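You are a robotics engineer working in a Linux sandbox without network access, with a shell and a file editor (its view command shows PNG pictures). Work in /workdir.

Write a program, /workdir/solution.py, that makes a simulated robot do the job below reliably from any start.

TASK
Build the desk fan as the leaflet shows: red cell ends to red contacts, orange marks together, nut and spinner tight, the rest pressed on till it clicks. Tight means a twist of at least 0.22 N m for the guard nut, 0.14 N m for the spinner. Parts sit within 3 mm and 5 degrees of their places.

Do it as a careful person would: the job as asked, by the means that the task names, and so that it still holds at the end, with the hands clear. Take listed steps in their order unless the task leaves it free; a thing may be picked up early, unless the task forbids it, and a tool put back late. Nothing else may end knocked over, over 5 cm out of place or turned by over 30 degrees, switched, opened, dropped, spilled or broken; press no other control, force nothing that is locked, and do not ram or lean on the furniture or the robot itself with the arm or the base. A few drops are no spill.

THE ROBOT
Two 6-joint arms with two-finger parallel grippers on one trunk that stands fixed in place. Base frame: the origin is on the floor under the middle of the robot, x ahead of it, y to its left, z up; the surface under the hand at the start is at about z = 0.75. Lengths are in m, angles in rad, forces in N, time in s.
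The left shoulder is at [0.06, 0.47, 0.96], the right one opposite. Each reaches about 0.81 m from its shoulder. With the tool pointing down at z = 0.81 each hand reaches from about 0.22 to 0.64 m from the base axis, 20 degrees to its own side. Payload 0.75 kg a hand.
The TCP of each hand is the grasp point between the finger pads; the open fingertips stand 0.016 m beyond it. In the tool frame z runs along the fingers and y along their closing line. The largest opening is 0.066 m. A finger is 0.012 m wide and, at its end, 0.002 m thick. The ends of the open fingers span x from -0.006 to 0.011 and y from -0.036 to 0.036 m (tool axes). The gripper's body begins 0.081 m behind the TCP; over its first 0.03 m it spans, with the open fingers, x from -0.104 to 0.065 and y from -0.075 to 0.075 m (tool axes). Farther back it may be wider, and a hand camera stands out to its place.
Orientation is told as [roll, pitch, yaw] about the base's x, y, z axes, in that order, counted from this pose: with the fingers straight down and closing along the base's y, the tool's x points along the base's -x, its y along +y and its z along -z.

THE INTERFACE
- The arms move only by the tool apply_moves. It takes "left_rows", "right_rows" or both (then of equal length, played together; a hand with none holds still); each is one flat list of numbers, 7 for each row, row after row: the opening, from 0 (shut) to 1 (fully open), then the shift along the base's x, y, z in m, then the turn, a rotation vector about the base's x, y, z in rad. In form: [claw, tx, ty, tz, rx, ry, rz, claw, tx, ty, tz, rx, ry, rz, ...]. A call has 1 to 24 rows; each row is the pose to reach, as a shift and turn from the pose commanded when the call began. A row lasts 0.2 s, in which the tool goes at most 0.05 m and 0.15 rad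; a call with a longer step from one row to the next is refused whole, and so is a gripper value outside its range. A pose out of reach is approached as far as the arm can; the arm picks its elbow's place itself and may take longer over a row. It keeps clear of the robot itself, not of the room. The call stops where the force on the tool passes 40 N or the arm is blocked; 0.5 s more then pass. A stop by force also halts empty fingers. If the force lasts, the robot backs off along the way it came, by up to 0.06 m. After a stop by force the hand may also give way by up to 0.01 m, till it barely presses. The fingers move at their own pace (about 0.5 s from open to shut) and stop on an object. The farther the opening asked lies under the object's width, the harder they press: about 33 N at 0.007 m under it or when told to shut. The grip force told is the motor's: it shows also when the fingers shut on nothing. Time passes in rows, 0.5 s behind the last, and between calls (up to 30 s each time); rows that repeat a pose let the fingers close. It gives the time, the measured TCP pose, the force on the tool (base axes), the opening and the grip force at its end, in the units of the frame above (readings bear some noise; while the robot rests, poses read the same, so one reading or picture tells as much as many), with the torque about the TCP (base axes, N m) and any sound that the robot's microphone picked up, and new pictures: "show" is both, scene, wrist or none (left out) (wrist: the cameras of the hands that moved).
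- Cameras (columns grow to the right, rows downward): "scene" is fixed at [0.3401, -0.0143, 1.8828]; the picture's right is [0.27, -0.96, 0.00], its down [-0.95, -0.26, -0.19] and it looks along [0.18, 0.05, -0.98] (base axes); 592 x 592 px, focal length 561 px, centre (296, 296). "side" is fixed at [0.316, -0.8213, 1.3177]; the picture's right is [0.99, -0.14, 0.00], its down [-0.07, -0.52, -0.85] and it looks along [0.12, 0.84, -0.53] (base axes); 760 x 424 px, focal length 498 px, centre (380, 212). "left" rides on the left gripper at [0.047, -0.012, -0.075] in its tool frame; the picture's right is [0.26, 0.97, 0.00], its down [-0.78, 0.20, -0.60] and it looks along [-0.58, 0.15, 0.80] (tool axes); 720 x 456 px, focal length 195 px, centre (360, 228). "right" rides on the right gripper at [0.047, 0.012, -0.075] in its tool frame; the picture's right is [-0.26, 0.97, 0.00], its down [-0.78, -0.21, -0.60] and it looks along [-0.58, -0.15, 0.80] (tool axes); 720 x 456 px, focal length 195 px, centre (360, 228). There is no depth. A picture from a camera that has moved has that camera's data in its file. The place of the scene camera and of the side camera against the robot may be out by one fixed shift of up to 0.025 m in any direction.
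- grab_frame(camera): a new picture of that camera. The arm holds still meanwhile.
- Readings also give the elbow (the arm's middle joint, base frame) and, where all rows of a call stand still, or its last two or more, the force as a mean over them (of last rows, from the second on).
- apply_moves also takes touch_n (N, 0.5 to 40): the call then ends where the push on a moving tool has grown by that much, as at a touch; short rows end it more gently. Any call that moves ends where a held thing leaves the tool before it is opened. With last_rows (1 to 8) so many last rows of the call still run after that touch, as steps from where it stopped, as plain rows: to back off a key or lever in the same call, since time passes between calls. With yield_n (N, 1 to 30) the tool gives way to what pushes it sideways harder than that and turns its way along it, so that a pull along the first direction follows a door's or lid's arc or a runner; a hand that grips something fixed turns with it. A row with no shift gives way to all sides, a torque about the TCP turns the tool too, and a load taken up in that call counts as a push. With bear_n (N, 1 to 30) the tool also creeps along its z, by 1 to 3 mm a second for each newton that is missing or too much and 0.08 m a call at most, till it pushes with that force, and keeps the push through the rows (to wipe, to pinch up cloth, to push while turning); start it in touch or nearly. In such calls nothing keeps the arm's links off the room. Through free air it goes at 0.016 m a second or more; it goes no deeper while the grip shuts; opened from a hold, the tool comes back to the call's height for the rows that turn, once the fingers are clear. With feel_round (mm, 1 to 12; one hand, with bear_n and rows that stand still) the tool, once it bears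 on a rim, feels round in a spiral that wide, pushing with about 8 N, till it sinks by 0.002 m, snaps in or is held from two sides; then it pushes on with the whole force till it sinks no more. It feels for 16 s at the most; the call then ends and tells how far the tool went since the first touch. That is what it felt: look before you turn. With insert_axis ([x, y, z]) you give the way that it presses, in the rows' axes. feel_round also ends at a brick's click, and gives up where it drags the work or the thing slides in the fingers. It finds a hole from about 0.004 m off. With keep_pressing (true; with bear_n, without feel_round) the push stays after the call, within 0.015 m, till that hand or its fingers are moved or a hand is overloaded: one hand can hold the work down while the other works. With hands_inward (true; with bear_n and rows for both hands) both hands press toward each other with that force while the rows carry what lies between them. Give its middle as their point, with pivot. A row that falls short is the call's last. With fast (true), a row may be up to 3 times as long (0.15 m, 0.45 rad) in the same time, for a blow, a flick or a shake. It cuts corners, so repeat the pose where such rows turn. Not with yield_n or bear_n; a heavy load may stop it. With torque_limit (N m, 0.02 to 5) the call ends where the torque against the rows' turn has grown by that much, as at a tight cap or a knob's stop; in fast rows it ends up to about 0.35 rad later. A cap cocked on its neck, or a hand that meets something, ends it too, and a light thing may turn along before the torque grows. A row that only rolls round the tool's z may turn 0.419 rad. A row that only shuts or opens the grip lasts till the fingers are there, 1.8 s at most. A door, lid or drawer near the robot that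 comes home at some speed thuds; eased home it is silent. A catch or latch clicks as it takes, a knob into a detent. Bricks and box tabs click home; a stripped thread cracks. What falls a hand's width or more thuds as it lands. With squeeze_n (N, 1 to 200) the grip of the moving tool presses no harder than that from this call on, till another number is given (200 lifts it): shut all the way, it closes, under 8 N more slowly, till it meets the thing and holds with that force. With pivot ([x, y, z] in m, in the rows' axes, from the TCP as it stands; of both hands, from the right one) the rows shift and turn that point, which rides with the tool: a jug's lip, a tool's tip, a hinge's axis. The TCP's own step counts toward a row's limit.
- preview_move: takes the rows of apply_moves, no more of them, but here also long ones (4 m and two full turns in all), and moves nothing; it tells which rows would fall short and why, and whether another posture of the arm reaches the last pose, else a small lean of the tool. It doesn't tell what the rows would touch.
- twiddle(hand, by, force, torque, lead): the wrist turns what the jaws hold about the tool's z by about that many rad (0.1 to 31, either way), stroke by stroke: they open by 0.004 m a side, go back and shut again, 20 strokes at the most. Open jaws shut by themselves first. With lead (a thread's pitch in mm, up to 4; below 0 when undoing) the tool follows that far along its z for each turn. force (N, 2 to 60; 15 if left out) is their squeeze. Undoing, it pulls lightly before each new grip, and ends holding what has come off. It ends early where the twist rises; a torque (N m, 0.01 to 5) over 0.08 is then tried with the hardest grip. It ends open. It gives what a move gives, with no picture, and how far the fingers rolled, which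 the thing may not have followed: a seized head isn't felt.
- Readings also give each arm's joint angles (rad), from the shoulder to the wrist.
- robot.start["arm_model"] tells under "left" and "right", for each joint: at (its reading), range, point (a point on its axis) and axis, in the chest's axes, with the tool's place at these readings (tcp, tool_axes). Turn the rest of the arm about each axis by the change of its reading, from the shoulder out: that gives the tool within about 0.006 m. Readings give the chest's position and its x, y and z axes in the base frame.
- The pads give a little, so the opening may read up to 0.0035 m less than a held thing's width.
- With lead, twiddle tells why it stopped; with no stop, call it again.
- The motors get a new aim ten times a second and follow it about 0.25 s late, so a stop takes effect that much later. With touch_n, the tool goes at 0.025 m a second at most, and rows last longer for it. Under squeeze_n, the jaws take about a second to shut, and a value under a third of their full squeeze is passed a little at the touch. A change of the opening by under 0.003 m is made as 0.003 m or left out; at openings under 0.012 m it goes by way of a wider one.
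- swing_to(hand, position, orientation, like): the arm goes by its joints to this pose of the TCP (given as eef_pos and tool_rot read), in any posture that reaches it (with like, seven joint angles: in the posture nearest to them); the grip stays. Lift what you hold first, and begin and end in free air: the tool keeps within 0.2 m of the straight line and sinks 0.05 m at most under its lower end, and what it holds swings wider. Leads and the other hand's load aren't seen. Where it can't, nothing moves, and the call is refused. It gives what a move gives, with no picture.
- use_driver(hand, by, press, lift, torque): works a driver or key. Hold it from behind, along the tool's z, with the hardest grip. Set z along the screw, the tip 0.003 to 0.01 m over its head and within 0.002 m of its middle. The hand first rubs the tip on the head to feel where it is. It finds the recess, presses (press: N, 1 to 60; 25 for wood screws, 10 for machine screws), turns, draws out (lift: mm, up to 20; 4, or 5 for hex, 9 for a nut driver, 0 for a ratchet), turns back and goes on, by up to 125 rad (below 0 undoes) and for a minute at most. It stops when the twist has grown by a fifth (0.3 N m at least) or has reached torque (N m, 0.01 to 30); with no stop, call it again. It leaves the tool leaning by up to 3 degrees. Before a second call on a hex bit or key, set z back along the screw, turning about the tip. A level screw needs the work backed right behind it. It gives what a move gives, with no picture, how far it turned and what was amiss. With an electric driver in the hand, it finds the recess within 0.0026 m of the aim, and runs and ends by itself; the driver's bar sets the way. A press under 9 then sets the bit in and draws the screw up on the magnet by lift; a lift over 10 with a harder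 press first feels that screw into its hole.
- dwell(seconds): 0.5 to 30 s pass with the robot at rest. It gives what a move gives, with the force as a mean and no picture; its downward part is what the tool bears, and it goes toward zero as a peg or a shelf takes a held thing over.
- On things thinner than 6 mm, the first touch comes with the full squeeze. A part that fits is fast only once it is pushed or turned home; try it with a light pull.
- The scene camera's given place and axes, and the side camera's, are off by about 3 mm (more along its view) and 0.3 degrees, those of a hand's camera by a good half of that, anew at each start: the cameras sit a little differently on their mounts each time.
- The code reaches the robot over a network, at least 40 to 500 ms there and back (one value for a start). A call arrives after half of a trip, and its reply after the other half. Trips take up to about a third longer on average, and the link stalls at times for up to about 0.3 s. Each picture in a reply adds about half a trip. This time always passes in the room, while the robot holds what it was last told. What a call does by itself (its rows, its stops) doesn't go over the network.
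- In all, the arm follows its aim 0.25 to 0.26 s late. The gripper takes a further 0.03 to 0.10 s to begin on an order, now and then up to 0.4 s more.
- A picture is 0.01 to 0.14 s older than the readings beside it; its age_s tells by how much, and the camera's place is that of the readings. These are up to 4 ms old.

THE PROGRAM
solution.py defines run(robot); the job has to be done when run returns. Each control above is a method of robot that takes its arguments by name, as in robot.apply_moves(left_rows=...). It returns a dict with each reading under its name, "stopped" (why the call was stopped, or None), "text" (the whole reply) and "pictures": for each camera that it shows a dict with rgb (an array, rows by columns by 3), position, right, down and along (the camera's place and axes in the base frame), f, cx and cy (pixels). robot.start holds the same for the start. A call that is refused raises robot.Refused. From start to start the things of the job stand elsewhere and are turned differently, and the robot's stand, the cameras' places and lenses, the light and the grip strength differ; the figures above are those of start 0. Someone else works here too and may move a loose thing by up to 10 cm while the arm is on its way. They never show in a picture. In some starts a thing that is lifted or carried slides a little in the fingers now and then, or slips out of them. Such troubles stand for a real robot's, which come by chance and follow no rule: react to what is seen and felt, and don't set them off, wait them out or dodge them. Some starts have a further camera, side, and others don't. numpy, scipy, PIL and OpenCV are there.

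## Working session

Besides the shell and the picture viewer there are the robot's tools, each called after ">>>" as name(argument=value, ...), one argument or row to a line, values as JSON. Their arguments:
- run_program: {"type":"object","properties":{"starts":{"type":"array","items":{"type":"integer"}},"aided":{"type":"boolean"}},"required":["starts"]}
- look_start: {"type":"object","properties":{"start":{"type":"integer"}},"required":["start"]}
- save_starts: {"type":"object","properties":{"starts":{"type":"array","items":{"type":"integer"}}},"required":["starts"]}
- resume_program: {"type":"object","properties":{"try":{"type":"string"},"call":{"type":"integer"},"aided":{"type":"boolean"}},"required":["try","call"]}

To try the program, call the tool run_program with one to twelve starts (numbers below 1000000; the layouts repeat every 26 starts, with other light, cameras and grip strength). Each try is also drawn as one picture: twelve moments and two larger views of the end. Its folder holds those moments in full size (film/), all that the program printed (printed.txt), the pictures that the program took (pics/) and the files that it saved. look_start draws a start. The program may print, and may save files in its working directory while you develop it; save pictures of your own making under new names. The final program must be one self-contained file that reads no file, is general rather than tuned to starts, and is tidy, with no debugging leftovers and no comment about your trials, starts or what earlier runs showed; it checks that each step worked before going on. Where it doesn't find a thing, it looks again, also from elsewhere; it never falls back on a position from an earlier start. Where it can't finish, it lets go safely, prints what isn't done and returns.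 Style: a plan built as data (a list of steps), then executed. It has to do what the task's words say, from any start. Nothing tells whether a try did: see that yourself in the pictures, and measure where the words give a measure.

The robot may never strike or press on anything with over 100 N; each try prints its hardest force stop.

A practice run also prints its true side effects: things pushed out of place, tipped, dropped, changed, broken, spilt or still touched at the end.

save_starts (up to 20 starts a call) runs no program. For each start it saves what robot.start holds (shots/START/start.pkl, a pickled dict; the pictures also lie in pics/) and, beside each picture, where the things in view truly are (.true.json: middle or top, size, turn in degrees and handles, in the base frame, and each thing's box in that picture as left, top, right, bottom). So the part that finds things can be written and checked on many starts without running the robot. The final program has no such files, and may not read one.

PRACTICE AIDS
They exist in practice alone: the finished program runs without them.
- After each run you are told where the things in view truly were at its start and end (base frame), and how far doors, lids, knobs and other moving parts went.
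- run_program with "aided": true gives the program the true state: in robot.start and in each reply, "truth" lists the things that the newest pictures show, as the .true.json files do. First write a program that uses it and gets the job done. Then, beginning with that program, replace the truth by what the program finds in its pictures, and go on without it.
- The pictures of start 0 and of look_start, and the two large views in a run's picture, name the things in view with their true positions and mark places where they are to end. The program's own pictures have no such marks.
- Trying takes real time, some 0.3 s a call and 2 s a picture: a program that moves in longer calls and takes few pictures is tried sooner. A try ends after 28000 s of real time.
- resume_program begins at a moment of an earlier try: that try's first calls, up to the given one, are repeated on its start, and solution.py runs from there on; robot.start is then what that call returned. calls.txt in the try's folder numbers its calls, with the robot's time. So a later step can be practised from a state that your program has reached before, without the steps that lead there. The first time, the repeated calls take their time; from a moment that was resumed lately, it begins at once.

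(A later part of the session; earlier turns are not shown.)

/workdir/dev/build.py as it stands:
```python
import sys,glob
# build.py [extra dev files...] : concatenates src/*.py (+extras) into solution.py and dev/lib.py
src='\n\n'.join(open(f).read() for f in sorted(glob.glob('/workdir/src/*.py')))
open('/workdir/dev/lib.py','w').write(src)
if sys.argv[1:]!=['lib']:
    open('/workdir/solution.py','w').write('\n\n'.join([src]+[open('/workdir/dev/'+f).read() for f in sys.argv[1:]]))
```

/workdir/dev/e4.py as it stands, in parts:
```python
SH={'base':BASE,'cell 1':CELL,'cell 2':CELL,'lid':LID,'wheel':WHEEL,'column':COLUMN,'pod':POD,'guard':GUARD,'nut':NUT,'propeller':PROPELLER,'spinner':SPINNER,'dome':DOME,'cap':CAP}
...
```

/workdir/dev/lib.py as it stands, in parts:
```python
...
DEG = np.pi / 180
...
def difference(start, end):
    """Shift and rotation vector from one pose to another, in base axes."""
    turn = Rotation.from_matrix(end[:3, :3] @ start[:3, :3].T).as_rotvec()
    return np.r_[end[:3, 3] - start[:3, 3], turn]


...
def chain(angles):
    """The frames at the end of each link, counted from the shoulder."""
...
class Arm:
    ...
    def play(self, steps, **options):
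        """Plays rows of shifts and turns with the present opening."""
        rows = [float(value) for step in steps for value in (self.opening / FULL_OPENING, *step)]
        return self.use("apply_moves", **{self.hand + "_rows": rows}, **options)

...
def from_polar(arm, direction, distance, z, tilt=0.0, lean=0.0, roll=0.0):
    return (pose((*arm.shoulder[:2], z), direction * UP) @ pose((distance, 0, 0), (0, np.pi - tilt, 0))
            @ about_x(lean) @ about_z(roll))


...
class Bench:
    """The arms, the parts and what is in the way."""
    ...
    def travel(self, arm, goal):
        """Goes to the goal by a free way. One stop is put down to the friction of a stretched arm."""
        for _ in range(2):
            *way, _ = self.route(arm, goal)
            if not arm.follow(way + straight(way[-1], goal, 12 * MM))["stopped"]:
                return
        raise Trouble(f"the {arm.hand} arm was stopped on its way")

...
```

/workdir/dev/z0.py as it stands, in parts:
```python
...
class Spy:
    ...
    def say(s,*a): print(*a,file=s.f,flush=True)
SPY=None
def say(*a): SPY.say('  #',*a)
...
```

```bash
cd /workdir; W=400 dev/L; dev/M -
```

```text
/workdir/runs/013_start0
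  # [-61.   72.3  32.4   0.5  70.1  47.7]
57 t=138.5  l=(22,[0.0,-93.8,-142.5,-2.7,6.1,-3.4,-117.7]) -> p=[351.7, -51.4, 812.7] F=[-14.3, 23.5, 0.6] Mz=-0.01 w=16.6 g=33.4  [7.4s]
  # look  base:0.77 cell 1:0.75 column:0.64 pod:0.68 dome:0.84
  #   tool moved [ 0.5  0.  -0.2  0.   0.1  0. ] base [ 0.2 -0.2  0.   0.   0.   0.4] cell 1 [ 0.5  0.  -0.1 -0.8  0.4 -0. ]
  #   vs truth base[ 0.2 -0.1  0. ] cell 1[ 0.  -0.2 -1. ] [0.318, -0.029, 0.763] z[0.75, 0.776] y-109.0 t0 [0.354, -0.04, 0.801] z[0.79, 0.811] y-110.0 t4
59 t=140.8  l=(2,[0.0,0.6,-2.1,-7.1,-0.4,-3.4,0.6]) -> p=[351.8, -51.1, 792.3] F=[14.4, -27.7, -2.7] Mz=0.07 w=16.6 g=32.8  [2.2s]
  # AT  cell 1 [-0.5  2.7 14.9  1.   0.7 -0.1]
60 t=142.2  l=(2,[0.0,0.1,-2.5,6.3,-1.0,-0.7,0.1]) -> p=[352.9, -52.8, 797.1] F=[15.4, -28.2, -5.5] Mz=0.03 w=16.6 g=33.4  [1.5s]
  # AT  cell 1 [ 0.9  0.9 19.5  0.1 -0.1  0.1]
61 t=143.2  l=(1,[0.0,-2.1,0.5,-9.2,0.4,0.5,-0.2]) -> p=[352.1, -52.2, 794.7] F=[-2.0, 3.9, -3.1] Mz=0.02 w=16.6 g=32.8  [1.3s]
  # AT align cell 1 [ 0.2  1.5 17.1  0.1 -0.1  0.1]
62 t=144.4  l=(1,[0.0,-2.1,2.2,-9.4,1.1,0.7,-0.1]) -> p=[350.6, -52.1, 794.6] F=[-12.6, 23.0, 0.9] Mz=-0.07 w=16.6 g=33.2  [1.7s]
  # AT align cell 1 [-1.5  1.6 17.1  0.4  0.2 -0.3]
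63 t=145.5  l=(1,[0.0,3.4,-1.8,1.1,-0.8,-0.4,0.5]) -> p=[351.6, -54.2, 795.0] F=[-12.1, 22.8, 2.5] Mz=-0.04 w=16.6 g=33.4  [1.5s]
  # AT align cell 1 [-0.4 -0.6 17.5 -0.1  0.3 -0. ]
64 t=146.6  l=(1,[0.0,-0.8,0.3,8.4,-0.2,-0.5,-0.2]) -> p=[351.9, -53.9, 792.9] F=[12.7, -22.3, -3.5] Mz=0.0 w=16.6 g=33.2  [1.6s]
  # AT align cell 1 [-0.1 -0.3 15.3  0.   0.2 -0. ]
  # CHECKPOINT cell over 64 146.60_0.3519_0.0857
65 t=148.0  l=(5,[0.0,-2.5,4.7,-33.7,1.3,0.6,-0.1]) touch_n=5 -> p=[349.0, -52.7, 787.8] F=[-3.2, 6.2, -2.2] Mz=0.0 w=16.6 g=33.8 {'stopped': "stopped in row 1 (left hand): TOUCH; the commanded pose now lies on the row's line, as far along as the tool got", 'stopped in row 1 (left hand)': "TOUCH; the commanded pose now lies on the row's line, as far along as the tool got"} [2.4s]
  # AT touch cell 1 [-3.1  1.  10.3  0.3  0.4 -0.2]
  # look  base:0.76 cell 1:0.77 column:0.70 pod:0.58 dome:0.85
  #   tool moved [-0.   0.1 -0.   0.  -0.1  0. ] cell 1 [ 0.   0.1  0.   0.1 -0.1 -0. ]
  #   vs truth cell 1[ 0.5 -1.  -0.7] [0.352, -0.04, 0.775] z[0.765, 0.784] y-110.0 t1
67 t=151.7  l=(10,[0.0,0.0,0.0,0.0,0.0,0.0,0.0]) bear_n=12 -> p=[353.1, -55.9, 776.9] F=[-11.9, 22.1, 11.9] Mz=0.04 w=16.6 g=33.5 {'heard': 'snap'} [5.1s]
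  # AT bear cell 1 [ 1.3 -2.2 -0.7 -0.2 -0.3  0.2]
  # time_s: 151.7 | left_eef_pos: [0.3531, -0.0559, 0.7769] | left_tool_rot: [0.081, -0.044, -1.89] | left_force: [-11.9, 22.1, 11.9] | left_mean force: [-10.9, 20.01, 8.78] | left_ft_torque: [0.22, 0.1, 0.04] | left_gripper_width: 0.0166 | left_finger_force: 33.5 | left_joint angles: [1.07, 1.086, 0.0, 0.726, -0.024, 1.243, -0.813] | left_elbow: [0.2009, 0.213, 1.047] | right_eef_pos: [0.0857, -0
68 t=153.0  l=(1,[30.0,0.0,0.0,0.0,0.0,0.0,0.0]) -> p=[355.4, -56.1, 771.8] F=[-0.1, 1.4, 7.5] Mz=0.04 w=30.0 g=0.3  [2.1s]
69 t=154.9  l=(5,[30.0,4.0,-6.1,58.2,-1.8,-1.2,0.3]) -> p=[355.8, -58.7, 803.3] F=[0.4, -0.4, -7.9] Mz=-0.01 w=30.0 g=0.1  [2.3s]
70 t=156.2  l=(1,[66.0,0.0,0.0,0.0,0.0,0.0,0.0]) -> p=[355.6, -59.1, 804.2] F=[1.8, -4.0, -7.4] Mz=0.02 w=65.9 g=0.1  [1.8s]
  # look  base:0.78 cell 1:0.68 column:0.68 pod:0.72 nut:0.90 spinner:0.74 dome:0.77
  #   tool moved [-0.1  0.   0.2 -0.1  0.  -0.1] base [ 0.6 -1.1  0.  -0.   0.  -0.1] cell 1 [-2.6 -0.4  2.7  0.5  1.3 -0.4]
  #   vs truth base[-0.2 -0.1  0. ] cell 1[ 0.6 -1.9 -3.2] [0.319, -0.03, 0.763] z[0.75, 0.776] y-109.0 t0 [0.356, -0.043, 0.764] z[0.755, 0.773] y-110.0 t0
  # ON BASE cell 1 [ 1.5 39.1 10.8] 0.0
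72 t=158.6 dwell seconds=0.5 ->  [1.5s]
  # CHECKPOINT cell in 72 158.60_0.3562_0.0857
```

```bash
cd /workdir; cat > dev/e6.py <<'E'
def main(robot):
    b=Bench(robot,SH); a=b.arms[1]
    b.travel(a,from_polar(a,60*DEG,.52,.90)); c=a.joints.angles.copy()
    for name,st,n in [('j2',(0,.3,0,0,-.3,0),12),('wrist',(0,0,0,0,.12,0),16),('-wrist',(0,0,0,0,-.12,0),16),('az',(.1,0,0,0,0,0),14),('roll',(0,0,0,0,0,.3),12),('roll',(0,0,0,0,0,5),10)]:
        E=[]
        for i in range(n):
            q=a.joints.angles; j=np.array(a.reply['right_joint angles']); c2=c+np.array(st)*DEG; a.play([difference(chain(c)[-1],chain(c2)[-1])]); c=c2; E.append((a.joints.angles-q)/DEG)
        with np.printoptions(precision=2,sign=' ',floatmode='fixed'): SPY.say('@',name); [SPY.say('@',e) for e in np.array(E).T]
E
python dev/build.py z0.py e4.py e6.py
```

```text
(no output)
```

>>> run_program(
  starts=[0],
  aided=true,
)

```text
start 0: the program ran to its end; ended at 102 s after 82 calls; force stops 0; side effects: none; picture: runs/014_start0/film.png
truly, at the start (base frame, m): desk fan base middle [0.564, 0.05, 0.763], turned -90.0 degrees; deep guard middle [0.651, 0.242, 0.772], turned -178.0 degrees; propeller middle [0.572, -0.34, 0.761], turned 130.0 degrees; battery cell middle [0.441, 0.104, 0.759], turned 8.0 degrees; battery cell middle [0.462, 0.491, 0.759], turned 132.0 degrees; base lid middle [0.722, 0.431, 0.763], turned -112.0 degrees; speed wheel middle [0.421, 0.296, 0.759], turned 41.0 degrees; column middle [0.459, -0.015, 0.793], turned 161.0 degrees; motor pod middle [0.467, -0.091, 0.8], turned -134.0 degrees; guard nut middle [0.381, -0.283, 0.758], turned 36.0 degrees; spinner middle [0.399, -0.211, 0.758], turned -51.0 degrees; domed guard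 middle [0.678, -0.115, 0.771], turned -88.0 degrees; hub cap middle [0.298, 0.277, 0.759], turned -157.0 degrees; cell rest middle [0.513, 0.19, 0.754], turned -90.0 degrees; cell rest middle [0.513, 0.295, 0.754], turned -90.0 degrees
truly, at the end (base frame, m): desk fan base middle [0.564, 0.05, 0.763], turned -90.0 degrees; deep guard middle [0.651, 0.242, 0.772], turned -178.0 degrees; propeller middle [0.572, -0.34, 0.761], turned 130.0 degrees; battery cell middle [0.441, 0.104, 0.759], turned 8.0 degrees; battery cell middle [0.462, 0.491, 0.759], turned 132.0 degrees; base lid middle [0.722, 0.431, 0.763], turned -112.0 degrees; speed wheel middle [0.421, 0.296, 0.759], turned 41.0 degrees; column middle [0.459, -0.015, 0.793], turned 161.0 degrees; motor pod middle [0.467, -0.091, 0.8], turned -134.0 degrees; guard nut middle [0.381, -0.283, 0.758], turned 36.0 degrees; spinner middle [0.399, -0.211, 0.758], turned -51.0 degrees; domed guard middle [0.678, -0.115, 0.771], turned -88.0 degrees; hub cap middle [0.298, 0.277, 0.759], turned -157.0 degrees; cell rest middle [0.513, 0.19, 0.754], turned -90.0 degrees; cell rest middle [0.513, 0.295, 0.754], turned -90.0 degrees
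```

```bash
cd /workdir/runs/014*; grep @ log.txt
```

```text
@ j2
@ [-0.03  0.02  0.02 -0.03 -0.01  0.00 -0.00 -0.01 -0.00  0.05  0.01  0.02]
@ [ 0.41  0.21  0.32  0.22  0.63  0.28  0.31  0.05  0.29  0.36  0.31  0.31]
@ [ 0.07  0.03  0.00  0.06 -0.09 -0.05  0.03 -0.05  0.13  0.01 -0.01 -0.02]
@ [ 0.05 -0.06  0.00  0.01 -0.01  0.01  0.00  0.06  0.00 -0.06 -0.00 -0.05]
@ [-0.09 -0.42 -0.32 -0.34  0.09 -0.40 -0.34 -0.39 -0.42 -0.20 -0.19 -0.53]
@ [-0.04 -0.03  0.01  0.14 -0.06  0.05 -0.01 -0.09 -0.01  0.12 -0.05  0.08]
@ wrist
@ [ 0.01  0.00  0.02  0.00 -0.02  0.00  0.02 -0.02  0.01  0.01  0.01  0.00  0.00  0.01 -0.01 -0.02]
@ [-0.01  0.03 -0.03 -0.02  0.09  0.00  0.01  0.01 -0.01  0.03 -0.04  0.00  0.09  0.02 -0.02 -0.01]
@ [ 0.06 -0.00  0.29  0.07 -0.05  0.10  0.03 -0.03  0.02 -0.03  0.09  0.00 -0.16 -0.02  0.03  0.07]
@ [ 0.00 -0.00 -0.00  0.00 -0.00 -0.00 -0.06  0.06  0.00  0.00  0.00  0.00 -0.01 -0.06 -0.00  0.06]
@ [-0.11  0.02 -0.15 -0.05  0.20 -0.04  0.42  0.31 -0.01  0.00  0.24  0.00  0.19  0.16 -0.02  0.17]
@ [ 0.00  0.00 -0.04  0.00  0.04 -0.05  0.10 -0.03  0.01  0.01  0.07  0.00 -0.11  0.09 -0.01 -0.03]
@ -wrist
@ [ 0.01  0.01 -0.01  0.01 -0.01 -0.00  0.00 -0.01  0.01 -0.00  0.01 -0.01 -0.00  0.01 -0.01  0.01]
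@ [ 0.03  0.01 -0.02  0.03  0.07  0.03 -0.04  0.05  0.08  0.03 -0.06 -0.02  0.04  0.06 -0.04  0.07]
@ [-0.04 -0.04  0.03 -0.03 -0.11 -0.05  0.07 -0.12 -0.23 -0.06  0.10  0.06 -0.05 -0.14  0.15 -0.12]
@ [-0.01  0.00  0.00  0.00  0.00 -0.00  0.00 -0.00  0.00  0.00  0.18  0.00 -0.00  0.00  0.00  0.01]
@ [ 0.19  0.03 -0.24  0.00 -0.02  0.02 -0.14  0.06  0.03 -0.03 -0.66 -0.15  0.01  0.02 -0.34 -0.35]
@ [-0.05  0.01 -0.01  0.01 -0.01 -0.00  0.05 -0.01  0.01 -0.00 -0.17 -0.01 -0.00  0.01 -0.01 -0.00]
@ az
@ [-0.00  0.04  0.05  0.28  0.13  0.06  0.05 -0.03  0.03  0.13  0.21  0.02  0.15  0.09]
@ [ 0.03 -0.03  0.02 -0.07  0.11  0.01 -0.15  0.03  0.02  0.05 -0.04  0.01  0.02  0.01]
@ [ 0.06  0.10 -0.01  0.14 -0.20  0.00  0.28 -0.08 -0.03 -0.11  0.08  0.02  0.25  0.02]
@ [-0.00  0.00  0.00 -0.30 -0.00  0.00  0.06  0.12 -0.00  0.00  0.00  0.00 -0.00  0.00]
@ [ 0.03 -0.07 -0.01 -0.02  0.21 -0.01 -0.13  0.05  0.01  0.06 -0.21 -0.03 -0.15  0.02]
@ [-0.00  0.09  0.05  0.08  0.02  0.06 -0.14 -0.06 -0.03  0.02 -0.02  0.02 -0.08  0.09]
@ roll
@ [ 0.02  0.06  0.01  0.05  0.03  0.01  0.01 -0.01  0.05  0.01 -0.01 -0.02]
@ [ 0.00  0.07 -0.03 -0.05 -0.08 -0.00  0.01 -0.01  0.03  0.02  0.02  0.04]
@ [ 0.01 -0.10  0.08  0.12  0.15  0.00 -0.04  0.00 -0.05 -0.03 -0.05 -0.11]
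@ [ 0.00 -0.04  0.00 -0.04  0.00  0.08  0.00  0.02 -0.10  0.00  0.01 -0.00]
@ [-0.02  0.07 -0.05 -0.13 -0.07 -0.01  0.03  0.00  0.08  0.02  0.03  0.07]
@ [ 0.02  0.64  0.01  0.52  0.03  0.56  0.01  0.50  0.59  0.01  0.39 -0.02]
@ roll
@ [-0.03  0.02  0.00  0.03 -0.01  0.01 -0.01  0.05 -0.04  0.06]
@ [-0.03  0.00 -0.00  0.02  0.03  0.02 -0.00 -0.06  0.08 -0.03]
@ [ 0.02 -0.02  0.01 -0.06 -0.24 -0.07  0.02  0.11 -0.15  0.07]
@ [ 0.02 -0.08  0.00 -0.06 -0.13 -0.05  0.11 -0.18  0.01 -0.12]
@ [ 0.12 -0.01 -0.03  0.05  0.41 -0.02 -0.25 -0.05  0.27 -0.10]
@ [ 5.35  4.63  5.21  4.97  5.53  4.61  4.66  5.20  5.29  5.08]
```

```bash
cd /workdir/runs/014*; sed -n '47,60p;75,86p;89,100p' <(grep -v @ log.txt; ) | cut -c1-140 | head -22;  sed -n '61,72p' <(grep -v @ log.txt; ) | cut -c1-140; sed -n '15,30p' <(grep -v @ log.txt; ) | cut -c1-140
```

```text
47 t=61.6  r=(1,[66.0,-0.8,0.5,0.0,-0.0,0.0,0.1]) -> p=[321.7, -18.6, 856.7] F=[5.1, 7.7, 2.9] Mz=-0.02 w=65.9 g=0.0  [1.0s]
48 t=62.7  r=(1,[66.0,-0.8,0.5,0.0,0.0,-0.0,0.1]) -> p=[321.3, -18.6, 856.5] F=[1.0, -0.3, 1.0] Mz=0.04 w=65.9 g=0.0  [1.6s]
49 t=63.9  r=(1,[66.0,-0.8,0.5,0.0,0.0,-0.0,0.1]) -> p=[320.9, -18.3, 856.4] F=[-0.9, -2.4, 1.1] Mz=0.0 w=65.9 g=0.1  [0.9s]
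50 t=64.9  r=(1,[66.0,-0.8,0.5,0.0,-0.0,-0.0,0.1]) -> p=[319.3, -18.0, 856.3] F=[-6.5, -11.2, -1.2] Mz=-0.01 w=65.9 g=0.0  [0.9s]
51 t=66.0  r=(1,[66.0,-0.8,0.5,0.0,-0.0,0.0,0.1]) -> p=[318.3, -17.3, 856.3] F=[-3.5, -8.0, 0.1] Mz=-0.04 w=65.9 g=0.1  [1.0s]
52 t=67.1  r=(1,[66.0,-0.8,0.5,0.0,0.0,-0.0,0.1]) -> p=[317.8, -17.0, 856.2] F=[1.6, 1.8, 1.2] Mz=-0.01 w=65.9 g=0.0  [1.0s]
53 t=68.3  r=(1,[66.0,-0.8,0.5,0.0,-0.0,0.0,0.1]) -> p=[316.9, -17.3, 856.2] F=[-6.8, -10.4, -0.4] Mz=0.0 w=65.9 g=0.0  [1.5s]
54 t=69.4  r=(1,[66.0,-0.8,0.4,0.0,-0.0,-0.0,0.1]) -> p=[316.9, -17.1, 856.3] F=[-6.5, -10.3, 0.5] Mz=0.02 w=65.9 g=0.0  [0.9s]
55 t=70.5  r=(1,[66.0,-0.8,0.4,0.0,0.0,-0.0,0.1]) -> p=[316.7, -16.9, 856.3] F=[-5.9, -9.2, -0.6] Mz=0.03 w=65.9 g=0.1  [1.0s]
56 t=71.6  r=(1,[66.0,-0.8,0.4,0.0,-0.0,0.0,0.1]) -> p=[315.8, -16.1, 856.4] F=[-1.6, -1.3, -0.2] Mz=0.07 w=65.9 g=0.1  [0.9s]
57 t=72.8  r=(1,[66.0,-0.8,0.4,0.0,0.0,0.0,0.1]) -> p=[314.3, -14.8, 856.4] F=[4.4, 7.6, 2.2] Mz=-0.04 w=65.9 g=0.1  [1.0s]
58 t=73.9  r=(1,[66.0,-0.8,0.4,0.0,-0.0,0.0,0.1]) -> p=[314.1, -14.7, 856.2] F=[4.9, 6.5, 1.2] Mz=0.0 w=65.9 g=0.0  [1.6s]
59 t=75.0  r=(1,[66.0,-0.8,0.4,0.0,0.0,-0.0,0.1]) -> p=[312.5, -14.7, 854.8] F=[6.1, 9.9, 1.2] Mz=0.0 w=65.9 g=0.1  [0.9s]
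60 t=76.1  r=(1,[66.0,-0.8,0.4,0.0,-0.0,0.0,0.1]) -> p=[311.7, -14.5, 854.6] F=[2.6, 5.0, 0.2] Mz=-0.05 w=65.9 g=0.1  [1.0s]
75 t=93.2  r=(1,[66.0,0.0,0.0,0.0,-0.1,-0.0,-5.0]) -> p=[310.4, -14.0, 854.9] F=[-2.3, -4.5, -0.3] Mz=-0.02 w=65.9 g=0.0  [1.0s]
76 t=94.5  r=(1,[66.0,0.0,0.0,0.0,-0.1,-0.0,-5.0]) -> p=[310.4, -13.9, 855.0] F=[-2.9, -4.8, -0.5] Mz=0.06 w=65.9 g=0.0  [1.0s]
77 t=95.6  r=(1,[66.0,0.0,0.0,0.0,-0.1,-0.0,-5.0]) -> p=[310.7, -14.4, 855.9] F=[-6.7, -13.8, 0.1] Mz=-0.02 w=65.9 g=0.1  [1.1s]
78 t=96.6  r=(1,[66.0,0.0,0.0,0.0,-0.1,-0.0,-5.0]) -> p=[310.9, -14.1, 856.0] F=[-1.5, -3.2, 0.4] Mz=0.03 w=65.9 g=0.0  [1.7s]
79 t=97.8  r=(1,[66.0,0.0,0.0,0.0,-0.1,-0.0,-5.0]) -> p=[311.0, -13.3, 855.9] F=[-0.5, -1.4, 1.2] Mz=0.01 w=65.9 g=0.0  [0.9s]
80 t=98.9  r=(1,[66.0,0.0,0.0,0.0,-0.1,-0.0,-5.0]) -> p=[311.0, -13.6, 855.9] F=[-2.2, -3.6, -0.5] Mz=0.01 w=65.9 g=0.0  [1.0s]
81 t=100.1  r=(1,[66.0,0.0,0.0,0.0,-0.1,-0.0,-5.0]) -> p=[311.1, -14.0, 856.0] F=[-1.6, -1.8, 2.0] Mz=0.05 w=65.9 g=0.1  [0.7s]
82 t=101.4  r=(1,[66.0,0.0,0.0,0.0,-0.1,-0.0,-5.0]) -> p=[311.0, -13.9, 855.9] F=[-6.6, -11.4, -0.3] Mz=0.05 w=65.9 g=0.0  [1.1s]
61 t=77.3  r=(1,[66.0,0.0,0.0,0.0,-0.0,-0.0,-0.3]) -> p=[311.5, -14.4, 854.5] F=[3.0, 4.3, -0.1] Mz=0.01 w=65.9 g=0.1  [1.0s]
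62 t=78.4  r=(1,[66.0,0.0,0.0,0.0,-0.0,-0.0,-0.3]) -> p=[311.2, -14.1, 854.3] F=[4.2, 7.6, 0.5] Mz=0.0 w=65.9 g=0.1  [0.9s]
63 t=79.5  r=(1,[66.0,0.0,0.0,0.0,-0.0,-0.0,-0.3]) -> p=[311.0, -14.2, 854.2] F=[5.1, 7.5, 0.8] Mz=0.01 w=65.9 g=0.1  [1.6s]
64 t=80.6  r=(1,[66.0,0.0,0.0,0.0,-0.0,-0.0,-0.3]) -> p=[310.7, -14.1, 854.1] F=[3.8, 6.8, 1.4] Mz=0.02 w=65.9 g=0.0  [1.0s]
65 t=81.8  r=(1,[66.0,0.0,0.0,0.0,-0.0,-0.0,-0.3]) -> p=[310.3, -14.3, 854.1] F=[4.4, 5.8, 0.7] Mz=0.04 w=65.9 g=0.1  [1.0s]
66 t=82.9  r=(1,[66.0,0.0,0.0,0.0,-0.0,-0.0,-0.3]) -> p=[310.0, -14.1, 854.1] F=[-3.8, -5.4, -1.0] Mz=0.02 w=65.9 g=0.0  [1.0s]
67 t=84.0  r=(1,[66.0,0.0,0.0,0.0,-0.0,-0.0,-0.3]) -> p=[310.0, -14.0, 854.2] F=[-2.7, -5.5, -0.2] Mz=-0.03 w=65.9 g=0.1  [1.0s]
68 t=85.1  r=(1,[66.0,0.0,0.0,0.0,-0.0,-0.0,-0.3]) -> p=[310.0, -14.0, 854.3] F=[0.4, 0.9, 0.3] Mz=-0.02 w=65.9 g=0.1  [1.6s]
69 t=86.2  r=(1,[66.0,0.0,0.0,0.0,-0.0,-0.0,-0.3]) -> p=[309.9, -14.0, 854.3] F=[0.5, 0.3, -1.1] Mz=0.0 w=65.9 g=0.1  [1.0s]
70 t=87.4  r=(1,[66.0,0.0,0.0,0.0,-0.0,-0.0,-0.3]) -> p=[309.9, -13.9, 854.3] F=[-3.2, -6.2, -1.1] Mz=-0.01 w=65.9 g=0.0  [1.1s]
71 t=88.5  r=(1,[66.0,0.0,0.0,0.0,-0.0,-0.0,-0.3]) -> p=[310.0, -13.8, 854.4] F=[-3.4, -4.9, -0.9] Mz=0.0 w=65.9 g=0.1  [1.0s]
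72 t=89.6  r=(1,[66.0,0.0,0.0,0.0,-0.0,-0.0,-0.3]) -> p=[310.3, -13.7, 854.6] F=[-3.4, -5.7, -1.5] Mz=0.03 w=65.9 g=0.0  [0.9s]
15 t=25.3  r=(1,[66.0,-0.2,-0.4,0.0,-0.1,0.1,0.0]) -> p=[322.4, -19.0, 860.6] F=[2.6, 2.9, 3.7] Mz=-0.02 w=65.9 g=0.1  [1.0s]
16 t=26.5  r=(1,[66.0,-0.2,-0.4,0.0,-0.1,0.1,0.0]) -> p=[322.3, -19.1, 860.3] F=[2.0, 2.7, 4.4] Mz=0.01 w=65.9 g=0.0  [1.0s]
17 t=27.7  r=(1,[66.0,-0.2,-0.4,0.0,-0.1,0.1,0.0]) -> p=[321.7, -19.8, 859.1] F=[2.8, 4.5, 1.7] Mz=0.0 w=65.9 g=0.0  [1.1s]
18 t=28.9  r=(1,[66.0,-0.2,-0.4,0.0,-0.1,0.1,0.0]) -> p=[321.6, -19.9, 858.9] F=[-0.8, 0.2, 2.1] Mz=0.02 w=65.9 g=0.1  [1.7s]
19 t=30.0  r=(1,[66.0,-0.2,-0.4,0.0,-0.1,0.1,0.0]) -> p=[321.5, -20.5, 858.4] F=[4.2, 7.1, 2.1] Mz=0.01 w=65.9 g=0.0  [1.1s]
20 t=31.1  r=(1,[66.0,-0.2,-0.4,0.0,-0.1,0.1,0.0]) -> p=[321.3, -20.8, 857.9] F=[3.8, 6.2, 2.2] Mz=-0.01 w=65.9 g=0.2  [0.9s]
21 t=32.2  r=(1,[66.0,-0.2,-0.4,0.0,-0.1,0.1,0.0]) -> p=[320.5, -22.2, 857.7] F=[-3.0, -5.6, 0.7] Mz=0.01 w=65.9 g=0.0  [1.0s]
22 t=33.3  r=(1,[66.0,-0.2,-0.4,0.0,-0.1,0.1,0.0]) -> p=[320.0, -23.0, 857.8] F=[-5.1, -9.9, -0.5] Mz=0.01 w=65.9 g=0.0  [1.0s]
23 t=34.4  r=(1,[66.0,-0.2,-0.4,0.0,-0.1,0.1,0.0]) -> p=[319.9, -23.0, 857.8] F=[-3.2, -4.7, 0.3] Mz=-0.02 w=65.9 g=0.1  [1.6s]
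24 t=35.6  r=(1,[66.0,-0.2,-0.4,0.0,-0.1,0.1,0.0]) -> p=[319.9, -22.9, 857.7] F=[-3.1, -4.1, 1.0] Mz=0.0 w=65.9 g=0.1  [1.1s]
25 t=36.8  r=(1,[66.0,-0.2,-0.4,0.0,-0.1,0.1,0.0]) -> p=[319.2, -23.9, 857.7] F=[-5.7, -8.9, -0.5] Mz=-0.02 w=65.9 g=0.0  [1.0s]
26 t=37.9  r=(1,[66.0,-0.2,-0.4,0.0,-0.1,0.1,0.0]) -> p=[319.2, -23.9, 857.7] F=[-2.2, -4.6, 0.8] Mz=0.0 w=65.9 g=0.1  [1.0s]
27 t=39.0  r=(1,[66.0,-0.2,-0.4,0.0,-0.1,0.1,0.0]) -> p=[319.2, -23.9, 857.7] F=[-1.7, -3.1, -0.4] Mz=0.0 w=65.9 g=0.0  [1.0s]
28 t=40.1  r=(1,[66.0,-0.2,-0.4,0.0,-0.1,0.1,0.0]) -> p=[319.0, -24.4, 857.6] F=[-2.2, -3.7, 1.1] Mz=0.01 w=65.9 g=0.1  [1.7s]
29 t=41.3  r=(1,[66.0,-0.2,-0.4,0.0,-0.1,0.1,0.0]) -> p=[319.0, -24.5, 857.6] F=[-2.4, -2.8, 0.3] Mz=0.01 w=65.9 g=0.0  [1.0s]
30 t=42.5  r=(1,[66.0,-0.2,-0.4,0.0,-0.1,0.1,0.0]) -> p=[318.5, -25.3, 857.4] F=[-1.5, -3.9, 0.0] Mz=0.0 w=65.9 g=0.0  [0.9s]
```

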